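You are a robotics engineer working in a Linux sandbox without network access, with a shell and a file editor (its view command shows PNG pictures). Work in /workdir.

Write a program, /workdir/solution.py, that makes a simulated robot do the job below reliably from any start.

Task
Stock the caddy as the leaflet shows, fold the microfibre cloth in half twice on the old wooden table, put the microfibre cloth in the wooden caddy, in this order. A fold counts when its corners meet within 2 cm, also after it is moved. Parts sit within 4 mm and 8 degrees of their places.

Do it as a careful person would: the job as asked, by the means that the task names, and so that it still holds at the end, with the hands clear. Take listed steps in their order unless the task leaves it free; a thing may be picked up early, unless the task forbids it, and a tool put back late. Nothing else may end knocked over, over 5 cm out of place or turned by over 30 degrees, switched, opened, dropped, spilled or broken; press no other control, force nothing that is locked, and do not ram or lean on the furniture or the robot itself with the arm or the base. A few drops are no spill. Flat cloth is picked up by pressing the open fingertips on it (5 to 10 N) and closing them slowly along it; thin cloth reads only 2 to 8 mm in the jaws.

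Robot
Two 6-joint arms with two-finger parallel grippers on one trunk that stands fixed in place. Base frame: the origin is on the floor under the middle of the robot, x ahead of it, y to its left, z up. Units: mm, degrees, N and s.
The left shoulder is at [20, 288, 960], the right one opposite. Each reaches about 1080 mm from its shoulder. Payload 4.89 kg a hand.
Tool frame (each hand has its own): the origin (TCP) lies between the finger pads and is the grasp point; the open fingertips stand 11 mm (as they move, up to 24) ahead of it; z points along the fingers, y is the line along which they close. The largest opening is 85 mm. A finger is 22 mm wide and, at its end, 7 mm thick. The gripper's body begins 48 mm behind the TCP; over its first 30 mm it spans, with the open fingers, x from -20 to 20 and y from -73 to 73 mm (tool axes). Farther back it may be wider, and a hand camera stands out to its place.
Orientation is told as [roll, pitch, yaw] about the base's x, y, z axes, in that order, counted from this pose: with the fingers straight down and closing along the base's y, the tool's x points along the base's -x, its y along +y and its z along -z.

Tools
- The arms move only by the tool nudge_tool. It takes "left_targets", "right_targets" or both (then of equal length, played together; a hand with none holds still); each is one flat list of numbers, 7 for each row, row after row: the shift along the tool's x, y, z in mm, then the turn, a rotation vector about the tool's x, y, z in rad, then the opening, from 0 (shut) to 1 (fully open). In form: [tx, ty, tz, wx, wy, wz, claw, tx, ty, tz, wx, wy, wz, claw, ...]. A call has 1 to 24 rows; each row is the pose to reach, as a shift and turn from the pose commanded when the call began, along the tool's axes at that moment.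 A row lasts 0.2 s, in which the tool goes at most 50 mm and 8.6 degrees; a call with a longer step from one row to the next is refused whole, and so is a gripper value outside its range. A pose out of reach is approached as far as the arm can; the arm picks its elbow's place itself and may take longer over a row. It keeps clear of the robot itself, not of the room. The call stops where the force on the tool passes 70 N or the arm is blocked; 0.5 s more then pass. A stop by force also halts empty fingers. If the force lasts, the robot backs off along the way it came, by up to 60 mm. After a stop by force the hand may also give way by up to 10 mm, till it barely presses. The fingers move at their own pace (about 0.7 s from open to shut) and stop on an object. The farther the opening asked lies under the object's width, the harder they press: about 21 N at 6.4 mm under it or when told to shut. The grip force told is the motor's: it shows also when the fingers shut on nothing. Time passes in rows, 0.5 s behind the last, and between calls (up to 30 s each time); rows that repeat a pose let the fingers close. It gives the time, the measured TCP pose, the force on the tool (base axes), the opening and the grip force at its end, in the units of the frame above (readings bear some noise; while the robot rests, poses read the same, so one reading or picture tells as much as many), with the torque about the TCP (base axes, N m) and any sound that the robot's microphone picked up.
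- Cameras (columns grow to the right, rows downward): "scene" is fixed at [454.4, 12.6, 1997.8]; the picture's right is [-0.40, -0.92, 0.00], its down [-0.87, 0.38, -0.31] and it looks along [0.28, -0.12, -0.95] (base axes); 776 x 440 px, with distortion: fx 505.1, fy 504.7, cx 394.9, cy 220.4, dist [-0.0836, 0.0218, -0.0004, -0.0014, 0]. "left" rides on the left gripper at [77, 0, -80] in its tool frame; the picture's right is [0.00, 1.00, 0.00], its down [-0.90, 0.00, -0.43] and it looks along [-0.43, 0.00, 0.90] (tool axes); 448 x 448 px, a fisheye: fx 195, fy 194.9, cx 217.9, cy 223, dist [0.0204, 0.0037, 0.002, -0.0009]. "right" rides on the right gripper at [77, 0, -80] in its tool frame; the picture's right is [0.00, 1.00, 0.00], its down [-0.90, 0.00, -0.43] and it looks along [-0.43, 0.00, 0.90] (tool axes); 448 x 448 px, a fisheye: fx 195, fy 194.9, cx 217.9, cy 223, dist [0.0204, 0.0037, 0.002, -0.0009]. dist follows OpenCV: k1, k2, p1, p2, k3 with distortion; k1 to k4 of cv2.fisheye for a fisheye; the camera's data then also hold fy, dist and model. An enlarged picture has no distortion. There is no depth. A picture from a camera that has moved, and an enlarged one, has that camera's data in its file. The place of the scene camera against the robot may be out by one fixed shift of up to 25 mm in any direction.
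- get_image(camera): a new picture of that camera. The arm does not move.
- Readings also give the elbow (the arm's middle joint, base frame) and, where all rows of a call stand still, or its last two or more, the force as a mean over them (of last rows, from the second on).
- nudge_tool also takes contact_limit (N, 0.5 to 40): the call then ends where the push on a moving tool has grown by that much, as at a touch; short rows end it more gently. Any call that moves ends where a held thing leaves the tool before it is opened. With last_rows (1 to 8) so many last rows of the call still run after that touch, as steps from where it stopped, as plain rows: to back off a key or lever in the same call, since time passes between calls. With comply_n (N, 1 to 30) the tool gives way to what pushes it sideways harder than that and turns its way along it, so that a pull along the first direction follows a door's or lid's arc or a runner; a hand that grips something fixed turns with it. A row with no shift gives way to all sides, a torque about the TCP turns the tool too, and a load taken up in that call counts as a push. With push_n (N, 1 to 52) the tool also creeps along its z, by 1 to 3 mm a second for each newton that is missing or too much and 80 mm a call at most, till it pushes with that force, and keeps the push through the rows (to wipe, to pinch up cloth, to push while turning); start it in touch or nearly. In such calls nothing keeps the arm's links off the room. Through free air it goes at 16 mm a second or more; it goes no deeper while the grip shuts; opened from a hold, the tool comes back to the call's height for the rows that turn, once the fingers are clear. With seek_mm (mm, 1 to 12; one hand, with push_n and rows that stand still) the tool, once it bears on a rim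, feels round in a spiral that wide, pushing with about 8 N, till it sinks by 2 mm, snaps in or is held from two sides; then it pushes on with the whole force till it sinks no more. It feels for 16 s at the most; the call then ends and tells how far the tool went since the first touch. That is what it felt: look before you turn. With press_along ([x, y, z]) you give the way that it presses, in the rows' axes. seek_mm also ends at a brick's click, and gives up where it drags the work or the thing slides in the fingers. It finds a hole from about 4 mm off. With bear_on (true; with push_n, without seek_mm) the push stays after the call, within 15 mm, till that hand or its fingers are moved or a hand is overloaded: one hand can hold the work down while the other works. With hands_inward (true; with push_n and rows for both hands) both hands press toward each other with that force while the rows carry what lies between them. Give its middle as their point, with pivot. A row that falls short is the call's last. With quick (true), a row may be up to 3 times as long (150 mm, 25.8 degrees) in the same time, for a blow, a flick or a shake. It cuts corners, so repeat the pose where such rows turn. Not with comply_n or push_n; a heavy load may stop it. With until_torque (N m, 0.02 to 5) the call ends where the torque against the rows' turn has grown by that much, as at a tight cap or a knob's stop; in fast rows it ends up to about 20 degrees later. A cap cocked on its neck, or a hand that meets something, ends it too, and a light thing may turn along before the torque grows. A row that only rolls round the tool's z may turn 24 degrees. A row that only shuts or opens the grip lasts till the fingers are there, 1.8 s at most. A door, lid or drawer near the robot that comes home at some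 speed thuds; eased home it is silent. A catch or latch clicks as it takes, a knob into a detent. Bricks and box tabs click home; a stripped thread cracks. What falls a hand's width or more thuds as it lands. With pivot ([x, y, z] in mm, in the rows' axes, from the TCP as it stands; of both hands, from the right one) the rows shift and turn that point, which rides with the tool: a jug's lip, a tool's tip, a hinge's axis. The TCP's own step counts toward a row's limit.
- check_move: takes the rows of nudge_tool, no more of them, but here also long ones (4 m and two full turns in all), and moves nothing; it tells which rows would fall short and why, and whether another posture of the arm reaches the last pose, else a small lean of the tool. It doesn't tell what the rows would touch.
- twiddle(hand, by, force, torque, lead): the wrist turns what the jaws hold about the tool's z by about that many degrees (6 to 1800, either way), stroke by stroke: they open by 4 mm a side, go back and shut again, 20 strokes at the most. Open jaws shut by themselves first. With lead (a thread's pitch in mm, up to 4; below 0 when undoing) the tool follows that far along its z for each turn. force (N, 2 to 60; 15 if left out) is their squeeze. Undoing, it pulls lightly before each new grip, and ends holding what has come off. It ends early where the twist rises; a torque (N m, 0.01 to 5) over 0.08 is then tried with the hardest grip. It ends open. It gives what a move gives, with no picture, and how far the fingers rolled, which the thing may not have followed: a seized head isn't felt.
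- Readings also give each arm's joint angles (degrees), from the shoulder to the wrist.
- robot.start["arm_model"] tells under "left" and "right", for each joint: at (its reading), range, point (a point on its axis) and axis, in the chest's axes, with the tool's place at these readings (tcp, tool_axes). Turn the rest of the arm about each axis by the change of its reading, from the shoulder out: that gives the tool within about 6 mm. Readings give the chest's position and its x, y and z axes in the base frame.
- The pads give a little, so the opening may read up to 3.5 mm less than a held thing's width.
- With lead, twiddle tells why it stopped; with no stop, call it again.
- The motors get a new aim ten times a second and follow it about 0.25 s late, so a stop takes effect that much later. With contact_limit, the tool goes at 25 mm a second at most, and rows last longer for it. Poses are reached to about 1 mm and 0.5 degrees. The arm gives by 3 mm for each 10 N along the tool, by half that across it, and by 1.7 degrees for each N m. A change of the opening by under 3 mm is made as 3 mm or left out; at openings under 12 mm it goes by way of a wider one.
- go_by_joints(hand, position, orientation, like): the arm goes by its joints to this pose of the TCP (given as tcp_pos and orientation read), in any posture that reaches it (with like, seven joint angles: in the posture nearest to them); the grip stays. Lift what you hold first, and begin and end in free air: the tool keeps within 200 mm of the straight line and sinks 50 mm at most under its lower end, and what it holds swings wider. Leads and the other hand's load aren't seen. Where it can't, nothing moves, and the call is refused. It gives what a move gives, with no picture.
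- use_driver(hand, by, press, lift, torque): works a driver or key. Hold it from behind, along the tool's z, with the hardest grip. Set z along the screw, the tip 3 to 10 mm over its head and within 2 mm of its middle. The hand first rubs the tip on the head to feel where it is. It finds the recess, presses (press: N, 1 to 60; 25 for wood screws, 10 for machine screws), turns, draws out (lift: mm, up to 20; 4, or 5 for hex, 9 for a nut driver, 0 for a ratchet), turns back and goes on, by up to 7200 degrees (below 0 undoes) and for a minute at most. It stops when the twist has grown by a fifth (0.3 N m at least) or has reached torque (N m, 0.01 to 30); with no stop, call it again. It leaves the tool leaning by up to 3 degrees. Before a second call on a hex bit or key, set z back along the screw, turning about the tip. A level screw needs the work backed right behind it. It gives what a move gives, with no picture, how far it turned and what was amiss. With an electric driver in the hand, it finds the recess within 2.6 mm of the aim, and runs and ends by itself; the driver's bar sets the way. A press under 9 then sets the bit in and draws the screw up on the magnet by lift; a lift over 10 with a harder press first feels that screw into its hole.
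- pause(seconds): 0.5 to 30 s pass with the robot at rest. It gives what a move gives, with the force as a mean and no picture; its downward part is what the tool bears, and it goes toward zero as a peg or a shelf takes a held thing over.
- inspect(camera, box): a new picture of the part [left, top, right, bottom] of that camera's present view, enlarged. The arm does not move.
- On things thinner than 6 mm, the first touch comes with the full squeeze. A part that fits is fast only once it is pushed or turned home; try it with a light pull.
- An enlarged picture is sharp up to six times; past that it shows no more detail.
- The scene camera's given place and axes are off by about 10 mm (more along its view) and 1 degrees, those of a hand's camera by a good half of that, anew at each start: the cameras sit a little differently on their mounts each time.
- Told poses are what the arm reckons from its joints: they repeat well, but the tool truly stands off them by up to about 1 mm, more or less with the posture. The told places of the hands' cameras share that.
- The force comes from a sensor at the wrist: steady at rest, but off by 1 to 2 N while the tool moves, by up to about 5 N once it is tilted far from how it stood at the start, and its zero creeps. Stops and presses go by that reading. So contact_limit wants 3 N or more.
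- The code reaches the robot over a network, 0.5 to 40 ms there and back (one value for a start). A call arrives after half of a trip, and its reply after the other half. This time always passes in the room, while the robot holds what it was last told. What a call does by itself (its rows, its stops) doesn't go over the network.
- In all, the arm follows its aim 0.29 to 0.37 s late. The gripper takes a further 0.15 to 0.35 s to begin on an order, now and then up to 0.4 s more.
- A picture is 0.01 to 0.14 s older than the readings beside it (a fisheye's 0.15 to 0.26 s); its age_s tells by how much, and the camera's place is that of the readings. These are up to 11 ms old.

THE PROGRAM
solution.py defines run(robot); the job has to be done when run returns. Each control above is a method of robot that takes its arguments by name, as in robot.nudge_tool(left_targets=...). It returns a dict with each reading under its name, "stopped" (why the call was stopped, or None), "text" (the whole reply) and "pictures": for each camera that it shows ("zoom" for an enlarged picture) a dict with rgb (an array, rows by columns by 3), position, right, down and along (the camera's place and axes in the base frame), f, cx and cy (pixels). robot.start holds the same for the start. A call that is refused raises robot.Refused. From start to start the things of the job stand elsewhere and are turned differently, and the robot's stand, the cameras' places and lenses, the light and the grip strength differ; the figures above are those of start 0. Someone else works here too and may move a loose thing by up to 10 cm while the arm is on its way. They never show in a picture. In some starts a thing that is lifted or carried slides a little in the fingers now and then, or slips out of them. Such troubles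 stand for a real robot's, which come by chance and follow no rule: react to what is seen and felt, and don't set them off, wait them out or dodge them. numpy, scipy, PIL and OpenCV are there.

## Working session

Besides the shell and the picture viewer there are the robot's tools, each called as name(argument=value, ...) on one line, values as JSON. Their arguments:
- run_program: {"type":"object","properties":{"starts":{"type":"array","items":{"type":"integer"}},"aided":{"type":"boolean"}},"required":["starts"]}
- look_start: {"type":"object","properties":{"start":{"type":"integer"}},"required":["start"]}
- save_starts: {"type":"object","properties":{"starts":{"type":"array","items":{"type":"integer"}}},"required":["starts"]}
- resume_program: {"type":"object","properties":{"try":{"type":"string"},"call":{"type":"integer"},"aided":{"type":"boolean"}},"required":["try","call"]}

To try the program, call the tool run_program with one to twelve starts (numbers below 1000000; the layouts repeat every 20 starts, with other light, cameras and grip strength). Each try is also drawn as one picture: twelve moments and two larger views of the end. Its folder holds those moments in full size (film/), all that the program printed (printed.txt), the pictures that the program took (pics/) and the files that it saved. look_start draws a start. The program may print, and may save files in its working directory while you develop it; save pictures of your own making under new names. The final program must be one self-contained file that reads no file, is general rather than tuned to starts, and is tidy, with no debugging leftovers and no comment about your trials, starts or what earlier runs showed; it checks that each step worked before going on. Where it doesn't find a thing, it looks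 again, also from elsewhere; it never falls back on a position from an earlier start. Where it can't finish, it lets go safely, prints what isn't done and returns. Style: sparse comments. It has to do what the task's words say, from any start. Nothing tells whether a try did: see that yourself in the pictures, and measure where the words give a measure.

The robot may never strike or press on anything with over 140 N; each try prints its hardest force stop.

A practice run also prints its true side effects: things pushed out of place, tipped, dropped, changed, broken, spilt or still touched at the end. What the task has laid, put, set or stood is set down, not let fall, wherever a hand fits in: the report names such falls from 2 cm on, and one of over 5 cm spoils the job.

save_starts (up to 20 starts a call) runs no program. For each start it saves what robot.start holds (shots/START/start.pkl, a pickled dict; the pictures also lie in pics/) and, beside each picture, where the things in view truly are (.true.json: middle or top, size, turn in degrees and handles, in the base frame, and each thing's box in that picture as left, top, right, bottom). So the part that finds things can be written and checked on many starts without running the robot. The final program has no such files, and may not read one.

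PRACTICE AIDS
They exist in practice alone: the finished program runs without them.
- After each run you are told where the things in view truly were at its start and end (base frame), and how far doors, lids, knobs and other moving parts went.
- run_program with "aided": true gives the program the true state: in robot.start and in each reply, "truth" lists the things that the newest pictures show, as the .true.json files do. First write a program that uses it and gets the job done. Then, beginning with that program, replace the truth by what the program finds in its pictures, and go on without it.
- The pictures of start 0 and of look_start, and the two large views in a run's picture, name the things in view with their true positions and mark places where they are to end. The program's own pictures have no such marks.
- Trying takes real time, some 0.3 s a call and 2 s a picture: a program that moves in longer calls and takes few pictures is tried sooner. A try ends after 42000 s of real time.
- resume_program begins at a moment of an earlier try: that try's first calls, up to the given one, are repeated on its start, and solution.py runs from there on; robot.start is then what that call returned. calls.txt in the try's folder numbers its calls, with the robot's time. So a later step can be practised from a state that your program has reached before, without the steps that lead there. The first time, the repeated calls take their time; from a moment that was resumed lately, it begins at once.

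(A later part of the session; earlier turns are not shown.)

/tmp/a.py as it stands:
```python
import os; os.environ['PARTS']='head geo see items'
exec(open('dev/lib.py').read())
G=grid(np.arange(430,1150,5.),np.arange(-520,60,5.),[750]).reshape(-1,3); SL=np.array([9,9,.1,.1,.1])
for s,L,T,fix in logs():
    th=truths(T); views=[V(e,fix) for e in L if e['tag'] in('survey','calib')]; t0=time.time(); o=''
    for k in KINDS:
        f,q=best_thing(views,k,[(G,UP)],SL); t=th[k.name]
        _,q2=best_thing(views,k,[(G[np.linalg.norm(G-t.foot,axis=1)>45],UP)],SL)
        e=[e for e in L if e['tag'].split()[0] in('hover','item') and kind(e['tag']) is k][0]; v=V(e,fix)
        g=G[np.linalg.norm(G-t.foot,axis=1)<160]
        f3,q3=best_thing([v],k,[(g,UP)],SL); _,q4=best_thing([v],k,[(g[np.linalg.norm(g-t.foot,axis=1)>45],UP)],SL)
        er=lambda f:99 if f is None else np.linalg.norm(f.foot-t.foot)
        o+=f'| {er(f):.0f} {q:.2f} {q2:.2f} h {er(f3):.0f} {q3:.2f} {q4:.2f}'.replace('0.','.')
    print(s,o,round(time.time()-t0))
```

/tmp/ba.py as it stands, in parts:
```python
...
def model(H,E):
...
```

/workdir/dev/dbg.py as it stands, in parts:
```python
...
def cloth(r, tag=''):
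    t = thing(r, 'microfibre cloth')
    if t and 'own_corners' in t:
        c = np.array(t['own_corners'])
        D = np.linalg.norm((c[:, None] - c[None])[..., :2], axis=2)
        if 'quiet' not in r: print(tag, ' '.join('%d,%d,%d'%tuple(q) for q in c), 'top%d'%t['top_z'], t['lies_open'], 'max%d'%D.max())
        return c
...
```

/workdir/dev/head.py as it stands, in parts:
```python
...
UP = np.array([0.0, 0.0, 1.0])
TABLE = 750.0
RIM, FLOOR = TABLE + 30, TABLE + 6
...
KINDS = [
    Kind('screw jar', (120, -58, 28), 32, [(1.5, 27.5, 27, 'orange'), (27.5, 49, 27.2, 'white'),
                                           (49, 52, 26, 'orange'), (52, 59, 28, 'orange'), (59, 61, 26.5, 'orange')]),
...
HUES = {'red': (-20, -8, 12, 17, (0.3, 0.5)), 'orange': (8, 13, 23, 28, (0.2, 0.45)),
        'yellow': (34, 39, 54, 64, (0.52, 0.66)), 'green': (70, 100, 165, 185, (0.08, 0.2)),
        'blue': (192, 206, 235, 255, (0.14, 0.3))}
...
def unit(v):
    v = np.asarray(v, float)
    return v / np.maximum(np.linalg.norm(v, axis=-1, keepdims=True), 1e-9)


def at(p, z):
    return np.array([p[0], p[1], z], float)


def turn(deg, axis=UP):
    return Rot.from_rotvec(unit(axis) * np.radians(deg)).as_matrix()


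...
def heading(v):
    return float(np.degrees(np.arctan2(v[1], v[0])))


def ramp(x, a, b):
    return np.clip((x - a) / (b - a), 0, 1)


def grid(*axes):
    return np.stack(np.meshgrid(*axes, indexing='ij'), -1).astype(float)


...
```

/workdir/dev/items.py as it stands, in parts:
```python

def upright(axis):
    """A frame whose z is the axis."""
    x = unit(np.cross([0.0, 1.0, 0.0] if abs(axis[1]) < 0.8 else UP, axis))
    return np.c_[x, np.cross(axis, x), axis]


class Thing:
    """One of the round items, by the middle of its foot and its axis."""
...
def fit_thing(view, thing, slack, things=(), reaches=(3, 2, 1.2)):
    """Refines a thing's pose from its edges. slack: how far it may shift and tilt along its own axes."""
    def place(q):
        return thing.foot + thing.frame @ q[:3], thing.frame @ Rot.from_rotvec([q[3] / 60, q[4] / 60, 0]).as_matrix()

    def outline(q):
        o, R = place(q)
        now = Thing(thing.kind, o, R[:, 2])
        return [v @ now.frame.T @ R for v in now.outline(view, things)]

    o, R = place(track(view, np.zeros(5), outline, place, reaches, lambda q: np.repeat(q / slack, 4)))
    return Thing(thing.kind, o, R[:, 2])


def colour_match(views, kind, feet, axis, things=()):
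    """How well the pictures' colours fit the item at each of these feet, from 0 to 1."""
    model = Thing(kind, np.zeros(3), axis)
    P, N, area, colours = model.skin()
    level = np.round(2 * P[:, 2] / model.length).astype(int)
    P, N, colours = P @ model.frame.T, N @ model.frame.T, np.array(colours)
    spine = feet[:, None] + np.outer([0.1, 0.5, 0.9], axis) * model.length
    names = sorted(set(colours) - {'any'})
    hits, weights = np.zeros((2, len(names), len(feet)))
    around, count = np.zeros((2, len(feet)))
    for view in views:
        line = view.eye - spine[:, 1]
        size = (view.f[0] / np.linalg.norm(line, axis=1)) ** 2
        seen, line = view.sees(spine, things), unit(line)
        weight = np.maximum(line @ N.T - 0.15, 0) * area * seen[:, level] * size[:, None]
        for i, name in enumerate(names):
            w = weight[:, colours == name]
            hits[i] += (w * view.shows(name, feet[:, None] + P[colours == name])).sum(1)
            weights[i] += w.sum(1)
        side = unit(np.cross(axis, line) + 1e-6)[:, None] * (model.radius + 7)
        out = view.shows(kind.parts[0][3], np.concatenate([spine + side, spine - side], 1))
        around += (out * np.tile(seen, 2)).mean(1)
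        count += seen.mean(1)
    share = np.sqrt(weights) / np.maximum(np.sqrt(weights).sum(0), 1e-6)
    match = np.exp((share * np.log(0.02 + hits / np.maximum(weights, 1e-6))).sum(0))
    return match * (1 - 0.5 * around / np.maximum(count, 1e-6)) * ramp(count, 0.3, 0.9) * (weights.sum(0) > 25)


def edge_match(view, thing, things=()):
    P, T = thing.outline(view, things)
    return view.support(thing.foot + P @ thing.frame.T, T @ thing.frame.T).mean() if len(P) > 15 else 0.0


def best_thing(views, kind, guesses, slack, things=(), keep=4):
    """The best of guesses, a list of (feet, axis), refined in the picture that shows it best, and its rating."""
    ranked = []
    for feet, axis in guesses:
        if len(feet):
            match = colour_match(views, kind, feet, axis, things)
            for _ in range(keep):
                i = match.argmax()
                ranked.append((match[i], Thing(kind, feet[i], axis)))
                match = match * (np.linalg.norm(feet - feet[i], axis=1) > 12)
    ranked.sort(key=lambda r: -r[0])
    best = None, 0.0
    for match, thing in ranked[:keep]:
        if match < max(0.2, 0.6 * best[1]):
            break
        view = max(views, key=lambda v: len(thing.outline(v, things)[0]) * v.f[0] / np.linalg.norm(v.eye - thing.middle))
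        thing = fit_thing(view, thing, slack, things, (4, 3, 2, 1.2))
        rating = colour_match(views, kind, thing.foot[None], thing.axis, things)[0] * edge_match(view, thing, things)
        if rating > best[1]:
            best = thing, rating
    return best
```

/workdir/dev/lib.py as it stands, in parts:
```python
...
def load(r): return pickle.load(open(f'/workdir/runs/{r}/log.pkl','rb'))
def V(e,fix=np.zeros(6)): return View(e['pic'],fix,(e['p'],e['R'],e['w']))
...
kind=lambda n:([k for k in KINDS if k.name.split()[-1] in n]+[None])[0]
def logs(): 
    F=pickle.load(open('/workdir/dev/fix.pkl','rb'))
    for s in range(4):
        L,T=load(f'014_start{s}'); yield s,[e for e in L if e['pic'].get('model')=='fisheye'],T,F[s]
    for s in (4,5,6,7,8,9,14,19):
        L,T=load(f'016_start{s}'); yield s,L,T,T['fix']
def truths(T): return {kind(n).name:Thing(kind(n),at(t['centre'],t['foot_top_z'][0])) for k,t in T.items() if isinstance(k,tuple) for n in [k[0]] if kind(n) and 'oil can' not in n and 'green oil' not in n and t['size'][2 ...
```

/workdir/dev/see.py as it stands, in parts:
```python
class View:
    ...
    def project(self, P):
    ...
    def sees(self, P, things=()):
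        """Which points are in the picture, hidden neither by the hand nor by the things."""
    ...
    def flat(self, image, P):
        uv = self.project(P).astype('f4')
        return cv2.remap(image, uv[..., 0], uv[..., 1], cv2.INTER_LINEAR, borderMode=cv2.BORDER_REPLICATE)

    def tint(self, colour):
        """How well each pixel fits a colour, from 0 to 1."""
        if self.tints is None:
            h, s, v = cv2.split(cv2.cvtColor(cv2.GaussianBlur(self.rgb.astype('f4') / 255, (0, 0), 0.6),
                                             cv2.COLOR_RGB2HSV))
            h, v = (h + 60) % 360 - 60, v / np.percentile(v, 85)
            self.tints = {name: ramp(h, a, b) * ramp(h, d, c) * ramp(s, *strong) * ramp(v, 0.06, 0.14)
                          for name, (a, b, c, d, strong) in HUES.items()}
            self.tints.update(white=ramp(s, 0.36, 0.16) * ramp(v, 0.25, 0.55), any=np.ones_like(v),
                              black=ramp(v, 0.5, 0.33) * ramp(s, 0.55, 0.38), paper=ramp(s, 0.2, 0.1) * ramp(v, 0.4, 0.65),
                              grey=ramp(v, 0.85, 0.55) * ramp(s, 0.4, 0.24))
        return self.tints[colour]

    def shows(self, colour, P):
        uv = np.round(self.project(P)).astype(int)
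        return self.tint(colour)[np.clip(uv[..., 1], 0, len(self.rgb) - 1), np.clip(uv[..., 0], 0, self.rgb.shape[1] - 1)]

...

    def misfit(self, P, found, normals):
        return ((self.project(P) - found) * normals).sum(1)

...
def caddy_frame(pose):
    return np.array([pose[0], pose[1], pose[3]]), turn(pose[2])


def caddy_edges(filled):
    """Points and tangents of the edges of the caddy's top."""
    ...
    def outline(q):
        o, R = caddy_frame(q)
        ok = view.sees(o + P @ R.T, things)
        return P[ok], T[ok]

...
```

View /workdir/pics/m.png

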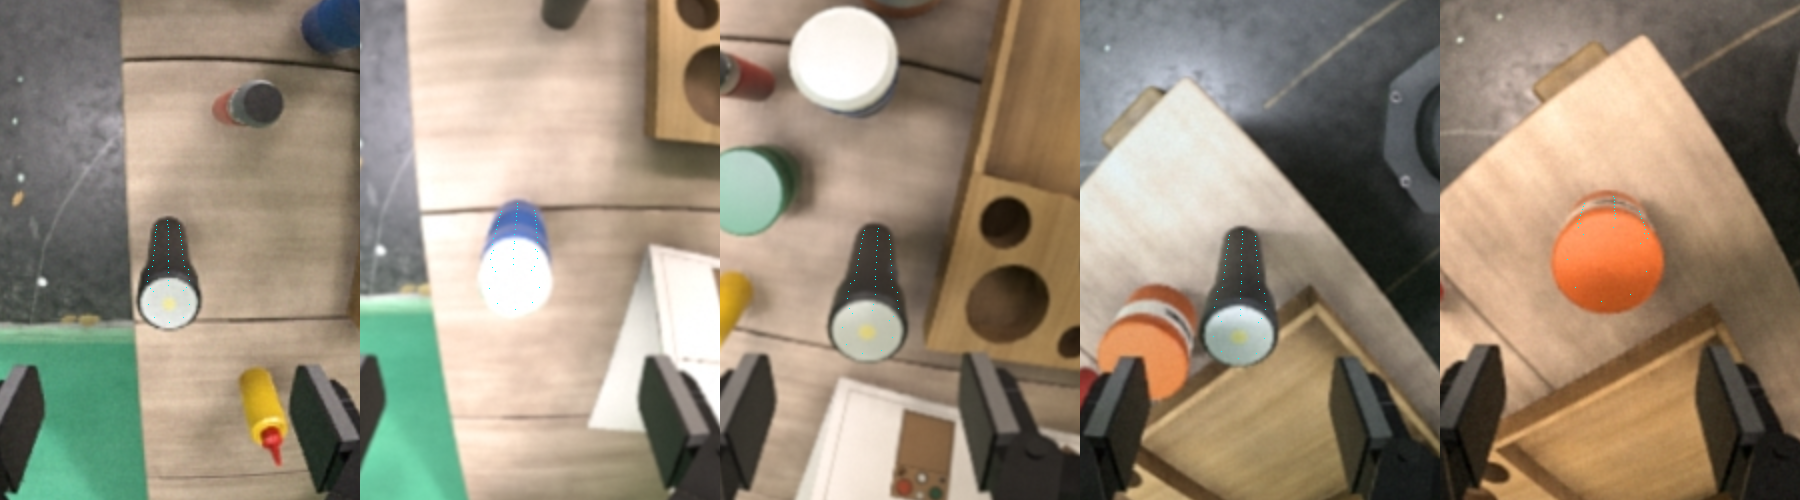

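```bash
cd /workdir && python - <<'EOF'
s=open('dev/items.py').read()
a=s.index("    names = sorted(set(colours)"); b=s.index("def edge_match")
s=s[:a]+'''    groups = [(name, end, (colours == name) & (ends == end)) for name in set(colours) - {'any'} for end in (False, True)]
    hits, shown, weights = np.zeros((3, len(groups), len(feet)))
    around, count = np.zeros((2, len(feet)))
    for view in views:
        line = view.eye - spine[:, 1]
        size = (view.f[0] / np.linalg.norm(line, axis=1)) ** 2
        seen, line = view.sees(spine, things), unit(line)
        weight = np.maximum(line @ N.T - 0.25, 0) * area * size[:, None]
        for i, (name, end, group) in enumerate(groups):
            w = weight[:, group] * seen[:, level[group]]
            glare = 0.25 * (end and name in HUES)
            hits[i] += (w * np.maximum(view.shows(name, feet[:, None] + P[group]), glare)).sum(1)
            shown[i] += w.sum(1)
            weights[i] += weight[:, group].sum(1)
        side = unit(np.cross(axis, line) + 1e-6)[:, None] * (model.radius + 7)
        out = view.shows(kind.parts[0][3], np.concatenate([spine + side, spine - side], 1))
        around += (out * np.tile(seen, 2)).mean(1)
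        count += seen.mean(1)
    share = np.sqrt(weights) / np.maximum(np.sqrt(weights).sum(0), 1e-6)
    match = np.exp((share * np.log(0.02 + (hits + 0.01 * weights) / (shown + 0.05 * weights + 1e-6))).sum(0))
    return match * (1 - 0.6 * around / np.maximum(count, 1e-6)) * ramp(count, 0.3, 0.9)


'''+s[b:]
s=s.replace("    P, N, colours = P @ model.frame.T, N @ model.frame.T, np.array(colours)","    P, N, ends, colours = P @ model.frame.T, N @ model.frame.T, N[:, 2] != 0, np.array(colours)")
s=s.replace("keep=4","keep=6")
open('dev/items.py','w').write(s)
s=open('dev/head.py').read()
s=s.replace("(27.5, 49, 27.2, 'white')","(27.5, 49, 27.2, 'any')")
open('dev/head.py','w').write(s)
EOF
python /tmp/a.py
```

```text
0 | 1 .47 .14 h 0 .72 .13| 1 .82 .28 h 1 .89 .19| 1 .80 .15 h 1 .79 .30| 2 .67 .08 h 1 .67 .07| 1 .63 .26 h 90 .44 .44| 1 .67 .17 h 1 .81 .29 24
1 | 3 .38 .13 h 2 .68 .18| 1 .75 .16 h 1 .87 .12| 2 .75 .15 h 1 .72 .27| 2 .66 .08 h 1 .61 .04| 2 .85 .19 h 1 .93 .16| 2 .45 .13 h 126 .46 .46 23
2 | 0 .31 .10 h 6 .34 .15| 1 .81 .19 h 1 .87 .14| 2 .70 .09 h 58 .28 .28| 2 .49 .11 h 1 .71 .15| 1 .88 .15 h 76 .25 .25| 2 .46 .18 h 1 .65 .42 26
3 | 2 .69 .13 h 1 .77 .11| 3 .79 .21 h 2 .88 .18| 3 .76 .18 h 2 .77 .32| 2 .74 .00 h 1 .73 .22| 5 .64 .21 h 2 .80 .26| 3 .60 .18 h 2 .81 .20 26
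4 | 1 .59 .14 h 1 .43 .14| 2 .88 .12 h 1 .82 .17| 1 .81 .12 h 1 .73 .19| 1 .52 .00 h 1 .67 .16| 0 .77 .14 h 127 .51 .51| 1 .62 .16 h 2 .86 .12 24
5 | 0 .65 .13 h 1 .67 .11| 1 .73 .14 h 1 .83 .13| 2 .78 .09 h 2 .70 .22| 1 .53 .00 h 2 .48 .16| 1 .78 .15 h 113 .31 .31| 1 .68 .13 h 2 .76 .11 23
6 | 3 .60 .13 h 1 .66 .13| 2 .90 .11 h 2 .92 .18| 2 .75 .27 h 95 .45 .45| 1 .75 .00 h 1 .74 .08| 2 .71 .21 h 106 .37 .37| 2 .74 .11 h 1 .82 .25 23
7 | 2 .68 .07 h 2 .72 .12| 2 .77 .18 h 2 .88 .23| 3 .54 .16 h 2 .78 .26| 1 .49 .00 h 1 .60 .08| 1 .65 .19 h 1 .86 .50| 7 .25 .13 h 1 .85 .20 24
8 | 3 .78 .13 h 1 .74 .11| 1 .82 .10 h 1 .91 .19| 0 .80 .14 h 1 .79 .25| 1 .44 .05 h 1 .75 .13| 1 .85 .26 h 0 .76 .23| 2 .58 .10 h 1 .83 .12 24
9 | 2 .69 .12 h 2 .54 .16| 1 .52 .17 h 1 .92 .18| 1 .88 .17 h 1 .71 .26| 1 .58 .00 h 1 .72 .11| 2 .74 .16 h 84 .35 .35| 3 .63 .11 h 1 .70 .14 26
14 | 2 .59 .08 h 1 .76 .16| 0 .83 .12 h 1 .76 .19| 2 .59 .15 h 2 .82 .66| 3 .47 .00 h 3 .53 .32| 3 .74 .14 h 3 .89 .23| 1 .51 .15 h 1 .61 .15 25
19 | 2 .73 .19 h 2 .73 .14| 1 .73 .14 h 1 .82 .28| 1 .73 .12 h 1 .77 .31| 1 .57 .00 h 1 .68 .15| 1 .74 .20 h 1 .70 .38| 2 .58 .12 h 1 .75 .25 26
```

```bash
cd /workdir && cat > /tmp/b.py <<'EOF'
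import os; os.environ['PARTS']='head geo see items'
exec(open('dev/lib.py').read())
G=grid(np.arange(430,1150,5.),np.arange(-520,60,5.),[750]).reshape(-1,3); SL=np.array([9,9,.1,.1,.1])
for s,L,T,fix in logs():
    for ss,n in((0,'torch'),(2,'can'),(1,'brush'),(2,'jar')):
        if s!=ss: continue
        k=kind(n); t=truths(T)[k.name]; e=[e for e in L if e['tag'].split()[0] in('hover','item') and kind(e['tag']) is k][0]; v=V(e,fix)
        g=G[np.linalg.norm(G-t.foot,axis=1)<160]; m=colour_match([v],k,g,UP); o=''
        for _ in range(4):
            i=m.argmax(); o+=f' {(g[i]-t.foot)[:2]} {m[i]:.2f}'; f=fit_thing(v,Thing(k,g[i]),SL,(),(4,3,2,1.2)); o+=f'->{(f.foot-t.foot)[:2].round()} e{edge_match(v,f):.2f}'; m=m*(np.linalg.norm(g-g[i],axis=1)>12)
        print(s,n,o)
EOF
python /tmp/b.py
```

```text
0 torch  [-82. -29.] 0.98->[-82. -28.] e0.34 [-67. -29.] 0.98->[-69. -28.] e0.33 [-97. -29.] 0.98->[-100.  -28.] e0.32 [-52. -29.] 0.98->[-49. -28.] e0.42
1 brush  [-110.  -20.] 0.98->[-109.  -20.] e0.42 [-115.   -5.] 0.98->[-117.   -3.] e0.37 [-125.  -20.] 0.98->[-124.  -20.] e0.47 [-115.   10.] 0.95->[-117.    7.] e0.34
2 can  [-55. -23.] 0.98->[-53. -23.] e0.28 [-60. -38.] 0.98->[-63. -41.] e0.11 [-75. -43.] 0.98->[-75. -40.] e0.09 [-45. -33.] 0.98->[-47. -33.] e0.15
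2 jar  [-8.  4.] 0.64->[-3.  3.] e0.33 [7. 4.] 0.54->[5. 2.] e0.61 [22. 24.] 0.48->[24. 23.] e0.11 [-23.   9.] 0.48->[-26.  12.] e0.30
```

```bash
cd /workdir && python - <<'EOF'
s=open('dev/items.py').read()
s=s.replace("weights[i] += weight[:, group].sum(1)","weights[i] += weight[:, group].sum(1) + 0.03 * (not end) * area[group].sum() * size")
a=s.index("def best_thing")
s=s[:a]+'''def settle(views, thing, shifts, things):
    """Tries small shifts of a guess against colours and edges: rating, thing and the picture that shows it best."""
    outlines = [thing.outline(view, things) for view in views]
    i = np.argmax([len(P) * v.f[0] / np.linalg.norm(v.eye - thing.middle) for v, (P, _) in zip(views, outlines)])
    view, (P, T) = views[i], outlines[i]
    if len(P) < 15:
        return 0.0, thing, view
    edges = view.contrast(thing.foot + P @ thing.frame.T, T @ thing.frame.T, shifts)
    rating = edges * np.sqrt(colour_match(views, thing.kind, thing.foot + shifts, thing.axis, things))
    return rating.max(), Thing(thing.kind, thing.foot + shifts[rating.argmax()], thing.axis), view


def best_thing(views, kind, guesses, slack, things=(), shifts=SIDEWAYS):
    """The best of the guesses, a list of (feet, axis), fitted to the pictures, and its rating from 0 to 1."""
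    ranked = []
    for feet, axis in guesses:
        match = colour_match(views, kind, feet, axis, things) if len(feet) else np.zeros(1)
        for _ in range(8):
            i = match.argmax()
            if match[i] > 0.15:
                ranked.append((match[i], Thing(kind, feet[i], axis)))
                match = match * (np.linalg.norm(feet - feet[i], axis=1) > 14)
    ranked.sort(key=lambda r: -r[0])
    ranked = sorted((settle(views, thing, shifts, things) for _, thing in ranked[:10]), key=lambda r: -r[0])
    best = None, 0.0
    for rough, thing, view in ranked[:3]:
        if rough > 0.75 * ranked[0][0]:
            thing = fit_thing(view, thing, slack, things)
            colours = colour_match(views, kind, thing.foot[None], thing.axis, things)[0]
            best = max(best, (thing, colours * edge_match(view, thing, things)), key=lambda b: b[1])
    return best
'''
s=s.replace("\n\ndef upright","\n\nSIDEWAYS = grid(np.arange(-8, 9, 2), np.arange(-8, 9, 2), [0]).reshape(-1, 3)\n\n\ndef upright",1)
open('dev/items.py','w').write(s)
s=open('dev/see.py').read()
s=s.replace('''    def misfit(self''','''    def contrast(self, P, T, shifts):
        """For each shift of the points, how much of them lies on edges along their tangents, from 0 to 1."""
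        step = max(1.0, 1.2 * self.f[0] / np.linalg.norm(P.mean(0) - self.eye))
        n = unit(self.project(P + 0.2 * T) - self.project(P))[:, ::-1] * [step, -step]
        uv = self.project(P + shifts[:, None])
        a, b = (cv2.remap(self.tone, *cv2.split((uv + s * n).astype('f4')), cv2.INTER_LINEAR,
                          borderMode=cv2.BORDER_REPLICATE) for s in (-1, 1))
        change = np.linalg.norm(a - b, axis=2)
        return (change / (change + 1.2)).mean(1)

    def misfit(self''')
open('dev/see.py','w').write(s)
EOF
python /tmp/a.py
```

```text
0 | 1 .46 .16 h 0 .65 .14| 1 .80 .31 h 1 .85 .22| 1 .79 .17 h 1 .75 .15| 2 .66 .11 h 1 .65 .07| 1 .62 .25 h 1 .74 .27| 1 .67 .17 h 1 .75 .13 20
1 | 3 .38 .14 h 2 .65 .13| 1 .73 .12 h 1 .84 .16| 1 .84 .15 h 1 .70 .18| 2 .66 .10 h 1 .62 .05| 2 .84 .17 h 1 .91 .09| 2 .44 .11 h 1 .72 .19 20
2 | 0 .31 .15 h 1 .41 .13| 1 .80 .18 h 1 .80 .13| 2 .82 .09 h 0 .67 .13| 2 .49 .11 h 1 .67 .10| 1 .86 .18 h 2 .69 .15| 1 .46 .17 h 1 .59 .16 20
3 | 2 .68 .15 h 1 .72 .17| 3 .77 .13 h 2 .83 .27| 3 .74 .20 h 2 .73 .19| 2 .74 .07 h 1 .68 .13| 5 .63 .21 h 2 .76 .19| 3 .60 .30 h 2 .76 .17 21
4 | 1 .59 .17 h 1 .42 .12| 2 .87 .13 h 1 .81 .22| 1 .80 .13 h 1 .72 .11| 1 .53 .06 h 1 .65 .07| 0 .76 .13 h 1 .77 .21| 2 .60 .16 h 2 .83 .10 22
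5 | 0 .64 .14 h 1 .63 .10| 1 .71 .13 h 1 .81 .18| 2 .77 .10 h 2 .67 .14| 1 .53 .08 h 2 .47 .15| 1 .76 .16 h 2 .68 .16| 1 .67 .14 h 2 .73 .14 22
6 | 3 .60 .14 h 1 .62 .12| 2 .89 .20 h 2 .89 .35| 2 .72 .23 h 1 .75 .19| 1 .74 .06 h 1 .73 .06| 3 .73 .25 h 2 .69 .24| 2 .72 .13 h 1 .79 .14 21
7 | 2 .66 .08 h 2 .68 .12| 2 .77 .20 h 2 .85 .22| 3 .52 .23 h 2 .75 .10| 1 .49 .08 h 1 .59 .08| 2 .71 .26 h 1 .83 .29| 2 .32 .11 h 1 .82 .15 22
8 | 3 .76 .17 h 1 .70 .18| 1 .81 .13 h 1 .89 .20| 0 .79 .14 h 1 .77 .18| 1 .45 .07 h 1 .74 .11| 1 .84 .21 h 0 .75 .21| 2 .58 .13 h 1 .80 .10 21
9 | 2 .68 .11 h 2 .51 .11| 7 .43 .13 h 1 .90 .19| 1 .88 .19 h 1 .69 .18| 1 .57 .00 h 1 .69 .15| 3 .73 .20 h 1 .63 .14| 3 .62 .12 h 1 .68 .10 21
14 | 2 .58 .11 h 1 .71 .19| 0 .82 .17 h 1 .75 .15| 2 .56 .15 h 2 .79 .30| 3 .47 .05 h 2 .52 .12| 3 .74 .28 h 3 .88 .19| 1 .49 .11 h 1 .59 .11 22
19 | 2 .72 .20 h 2 .69 .22| 1 .72 .19 h 1 .74 .24| 1 .72 .12 h 1 .75 .18| 1 .57 .10 h 1 .66 .14| 1 .73 .16 h 1 .68 .16| 2 .57 .12 h 1 .72 .17 21
```

```bash
cd /workdir
python - <<'EOF'
s=open('dev/items.py').read()
s=s.replace('''    def place(q):
        return thing.foot + thing.frame @ q[:3], thing.frame @ Rot.from_rotvec([q[3] / 60, q[4] / 60, 0]).as_matrix()
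''','''    def place(q):
        q = q * slack
        return thing.foot + thing.frame @ q[:3], thing.frame @ Rot.from_rotvec([q[3] / 60, q[4] / 60, 0]).as_matrix()
''').replace("lambda q: np.repeat(q / slack, 4)","lambda q: np.repeat(0.4 * q, 12)")
open('dev/items.py','w').write(s)
EOF
cat > dev/scene.py <<'EOF'


class Caddy:
    def __init__(self, pose):
        self.pose = np.array(pose, float)
        self.top, self.frame = caddy_frame(self.pose)

    def point(self, x, y, z):
        return at(self.top + self.frame @ [x, y, 0], z)

    def seated(self, kind):
        return Thing(kind, self.point(*kind.hole[:2], FLOOR))

    def ground(self, P):
        """The height of the wood under the points, with the holes taken as closed."""
        x, y = np.moveaxis((P - self.top) @ self.frame, -1, 0)[:2]
        within = (x > -154) & (x < 45) & (np.abs(y) < 97)
        return np.where(within, FLOOR, np.where((np.abs(x) < 160) & (np.abs(y) < 103), RIM, TABLE))

    def blocks(self, eye, P, grow=0.0):
        hit = np.zeros(P.shape[:-1], bool)
        for z in (RIM - 1, RIM - 9, RIM - 17):
            t = (eye[2] - z) / np.maximum(eye[2] - P[..., 2:], 1)
            hit |= (P[..., 2] < z - grow) & (self.ground(eye + t * (P - eye)) > z)
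        return hit

    def cloud(self):
        P = caddy_edges(())[0]
        P = np.vstack([P, P - 13 * UP, grid(np.arange(50, 160, 9), np.arange(-99, 100, 9), [0]).reshape(-1, 3)])
        return at(self.top, RIM) + P @ self.frame.T


def page(across, up):
    """Points of the leaflet's front page, from the middle of its footprint."""
    across, up = np.broadcast_arrays(np.asarray(across, float), np.asarray(up, float))
    return np.stack([96 * up - 96, 210 * across, 265 * up], -1).reshape(-1, 3)


def find_leaflet(views, near):
    """The middle and the turn of the leaflet that stands behind the caddy, and a rating."""
    t = np.linspace(0, 1, 9)
    inner = np.vstack([page(1.9 * t - 0.95, 0.03), page(-0.965, 0.8 * t), page(0.965, 0.8 * t)])
    outer = np.vstack([page(1.9 * t - 0.95, 0.0) - [14, 0, 0], page(-1.07, 0.8 * t), page(1.07, 0.8 * t)])
    feet = near + grid(np.arange(220, 560, 8), np.arange(-200, 450, 8), [0]).reshape(-1, 3)
    best = -1.0, None, None
    for yaw in range(-30, 31, 3):
        total, count = np.zeros((2, len(feet)))
        for view in views:
            A, B = (feet[:, None] + P @ turn(yaw).T for P in (inner, outer))
            seen = view.sees(A[:, 1::3]).repeat(3, 1)
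            a, b = (view.flat(view.tone[..., 2], P) for P in (A, B))
            total += (seen * view.shows('paper', A) * np.tanh((a - b) / 1.5)).sum(1)
            count += seen.sum(1)
        rating = total / (count + 15)
        if rating.max() > best[0]:
            best = rating.max(), feet[rating.argmax()], yaw
    return best[1], best[2], best[0]


def leaflet_cloud(foot, yaw):
    front = page(*np.meshgrid(np.linspace(-1.02, 1.02, 36), np.linspace(0, 1, 24))) - [5, 0, 0]
    return foot + np.vstack([front, front[np.abs(front[:, 1]) > 205] * [-1, 1, 1]]) @ turn(yaw).T


def find_edge(views, caddy):
    """The x of the table's near edge, and a rating."""
    xs = np.arange(caddy.top[0] - 420, caddy.top[0] - 140)
    G = grid(xs, caddy.top[1] + np.arange(-160, 480, 8), [TABLE])[:, :, 0]
    total, count = np.zeros((2, len(xs)))
    for view in views:
        seen = view.sees(G, [caddy])
        near, far = (sum(view.flat(view.tone[..., 0], G + [s * d, 0, 0]) for d in (2, 5, 9)) / 3 for s in (-1, 1))
        total += (seen * np.tanh((far - near) / 2)).sum(1)
        count += seen.sum(1)
    rating = gaussian_filter1d(total / (count + 20), 2)
    return float(xs[rating.argmax()]), rating.max()


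def find_cloth(view, near, height, things=()):
    """The cloth's outline on a level plane, and the share of it that is in plain view."""
    steps = np.arange(-420, 421, 1.0)
    G = grid(near[0] + steps, near[1] + steps, [height])[:, :, 0]
    blue = view.flat(view.tone[..., 2] - view.tone[..., 0], G)
    seen = cv2.resize(view.sees(G[::4, ::4], things).astype('u1'), blue.shape, interpolation=cv2.INTER_NEAREST)
    sure = (view.flat(view.tint('blue'), G) > 0.7) & (seen > 0)
    if sure.sum() < 3000:
        return None, 0.0
    mask = (blue > 0.3 * np.median(blue[sure]) - 0.3) & (view.flat(cv2.dilate(view.tint('blue'), np.ones((5, 5))), G) > 0.8)
    mask = cv2.morphologyEx(mask.astype('u1') * seen, cv2.MORPH_OPEN, np.ones((5, 5), 'u1'))
    contour = max(cv2.findContours(mask, cv2.RETR_EXTERNAL, cv2.CHAIN_APPROX_NONE)[0], key=cv2.contourArea)
    j, i = contour[:, 0].T
    return G[i, j], cv2.erode(seen, np.ones((9, 9), 'u1'), borderValue=0)[i, j].mean()


class Patch:
    """A four-cornered piece of cloth. corners: near left, near right, far right, far left."""

    def __init__(self, outline):
        points = outline[:, :2].astype('f4')
        yaw = (cv2.minAreaRect(points)[2] + 45) % 90 - 45
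        ways = np.array([[-1, 1, 0], [-1, -1, 0], [1, -1, 0], [1, 1, 0]]) @ turn(yaw).T
        reach = outline @ ways.T
        self.corners = nl, nr, fr, fl = np.array([outline[r > r.max() - 2.5].mean(0) for r in reach.T])
        self.outline, self.middle = outline, self.corners.mean(0)
        self.yaw = heading(fr + fl - nr - nl)
        self.frame = turn(self.yaw)
        self.sides = np.linalg.norm(self.corners - np.roll(self.corners, -1, 0), axis=1)
        self.size = np.array([self.sides[1::2].mean(), self.sides[::2].mean()])
        self.area = cv2.contourArea(points)
EOF
cat > /tmp/b.py <<'EOF'
import os; os.environ['PARTS']='head geo see items scene'
exec(open('dev/lib.py').read())
np.set_printoptions(precision=0)
for s,L,T,fix in logs():
    views=[V(e,fix) for e in L if e['tag'] in('survey','calib')]; t0=time.time()
    c=T['wooden caddy',False]; cad=Caddy([*c['centre'][:2],c['yaw']+90,780]); lf=T.get(('leaflet',False))
    f,y,q=find_leaflet([views[0],views[-1]],at(cad.top,750)); e,qe=find_edge(views,cad)
    v=V([e for e in L if e['tag']=='cloth'][0],fix); cl=T['microfibre cloth',False]
    o,sh=find_cloth(v,cl['centre'],756); P=Patch(o)
    print(s,'leaf',lf and ((f-lf['centre'])[:2],y-lf['yaw']-90),round(q,2),'edge',e-T['old wooden table',True]['top'][0]+370,round(qe,2),'cloth',(P.corners-cl['own_corners'])[:,:2].ravel(),round(sh,2),P.size,round(P.area),round(time.time()-t0))
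EOF
python /tmp/b.py
```

```text
0 leaf None 0.63 edge -31.0 0.73 cloth [ 3. -2.  2.  3. -2.  3. -3. -3.] 1.0 [318. 318.] 100936 3
1 leaf None 0.15 edge -31.0 0.84 cloth [  3.  -3.   1.   1.  -3.   1.   0. -19.] 0.8 [318. 311.] 94600 3
2 leaf (array([ 6., -2.]), -1.0) 0.61 edge -31.0 0.75 cloth [ 4. -3.  3.  3. -4.  3. -3. -6.] 1.0 [316. 316.] 100098 3
3 leaf (array([ 8., -7.]), 1.0) 0.58 edge -30.0 0.83 cloth [ 3. -3.  2. -1. -1. -1.  0. -5.] 1.0 [319. 320.] 101867 3
4 leaf (array([11., -1.]), 0.0) 0.42 edge -32.0 0.81 cloth [ 2. -1. -0.  2. -5.  2. -2. -5.] 1.0 [318. 318.] 101344 3
5 leaf (array([18., 11.]), -2.0) 0.21 edge -31.0 0.78 cloth [ 3. -0.  3.  4. -3.  4. -3. -4.] 1.0 [317. 317.] 100624 3
6 leaf (array([ 8., -3.]), -1.0) 0.63 edge -32.0 0.77 cloth [ 2. -3.  1.  1. -2.  0. -2. -5.] 1.0 [320. 319.] 102040 3
7 leaf (array([9., 2.]), 1.0) 0.39 edge -33.0 0.78 cloth [ 2. -2.  1.  1. -4.  2. -4. -5.] 0.95 [318. 318.] 101152 3
8 leaf (array([6., 2.]), 0.0) 0.56 edge -33.0 0.71 cloth [ 0. -2.  0.  1. -3.  2. -4. -3.] 0.91 [319. 320.] 101010 3
9 leaf (array([ 8., -4.]), 0.0) 0.55 edge -32.0 0.74 cloth [ 1. -2.  2.  3. -3.  3. -2. -4.] 1.0 [319. 319.] 101804 3
14 leaf (array([ 3., -8.]), -2.0) 0.58 edge -29.0 0.72 cloth [ 4. -2.  2.  3. -5.  2. -3. -4.] 0.92 [316. 317.] 100769 3
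19 leaf (array([14.,  4.]), 1.0) 0.17 edge -33.0 0.76 cloth [ 0. -1.  2.  2. -3.  4. -6. -1.] 0.85 [318. 319.] 98292 3
```

```bash
cd /workdir
python - <<'EOF'
s=open('dev/scene.py').read()
s=s.replace("""            a, b = (view.flat(view.tone[..., 2], P) for P in (A, B))
            total += (seen * view.shows('paper', A) * np.tanh((a - b) / 1.5)).sum(1)""","""            a, b = (view.flat(view.tint('pale'), P) for P in (A, B))
            total += (seen * view.shows('white', A) * np.tanh((a - b) / 0.08)).sum(1)""")
s=s.replace("96 * up - 96,","96 * up - 88,").replace("for yaw in range(-30, 31, 3)","for yaw in range(-27, 28, 3)").replace("np.arange(-200, 450, 8)","np.arange(-160, 480, 8)")
open('dev/scene.py','w').write(s)
s=open('dev/see.py').read()
s=s.replace("paper=ramp(s, 0.2, 0.1) * ramp(v, 0.4, 0.65),","pale=1 - s,")
open('dev/see.py','w').write(s)
EOF
python /tmp/b.py | cut -c1-60; python - <<'EOF'
import pickle,glob,json
for s in (0,1,8): print([t for f in glob.glob(f'/workdir/runs/01[45]_start{s}/log.pkl') for k,t in pickle.load(open(f,'rb'))[1].items() if 'leaf' in k[0]][:1])
EOF
```

```text
0 leaf None 0.66 edge -31.0 0.73 cloth [ 3. -2.  2.  3. -2. 
1 leaf None 0.49 edge -31.0 0.84 cloth [  3.  -3.   1.   1. 
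2 leaf (array([-2., -2.]), -1.0) 0.7 edge -31.0 0.75 cloth [
3 leaf (array([ 0., -7.]), 1.0) 0.59 edge -30.0 0.83 cloth [
4 leaf (array([-5., -1.]), 0.0) 0.57 edge -32.0 0.81 cloth [
5 leaf (array([2., 3.]), 1.0) 0.59 edge -31.0 0.78 cloth [ 3
6 leaf (array([ 0., -3.]), -1.0) 0.69 edge -32.0 0.77 cloth 
7 leaf (array([ 1., -6.]), 1.0) 0.62 edge -33.0 0.78 cloth [
8 leaf (array([-2., -6.]), 0.0) 0.63 edge -33.0 0.71 cloth [
9 leaf (array([ 0., -4.]), 0.0) 0.56 edge -32.0 0.74 cloth [
14 leaf (array([-5., -8.]), -2.0) 0.6 edge -29.0 0.72 cloth 
19 leaf (array([-2.,  4.]), -2.0) 0.59 edge -33.0 0.76 cloth
[{'name': 'leaflet', 'centre': [1104.0, -16.0, 883.0], 'size': [420.0, 193.0, 265.0], 'yaw': -88.0, 'tilt': 0, 'foot_top_z': [750.0, 1015.0]}]
[]
[]
```

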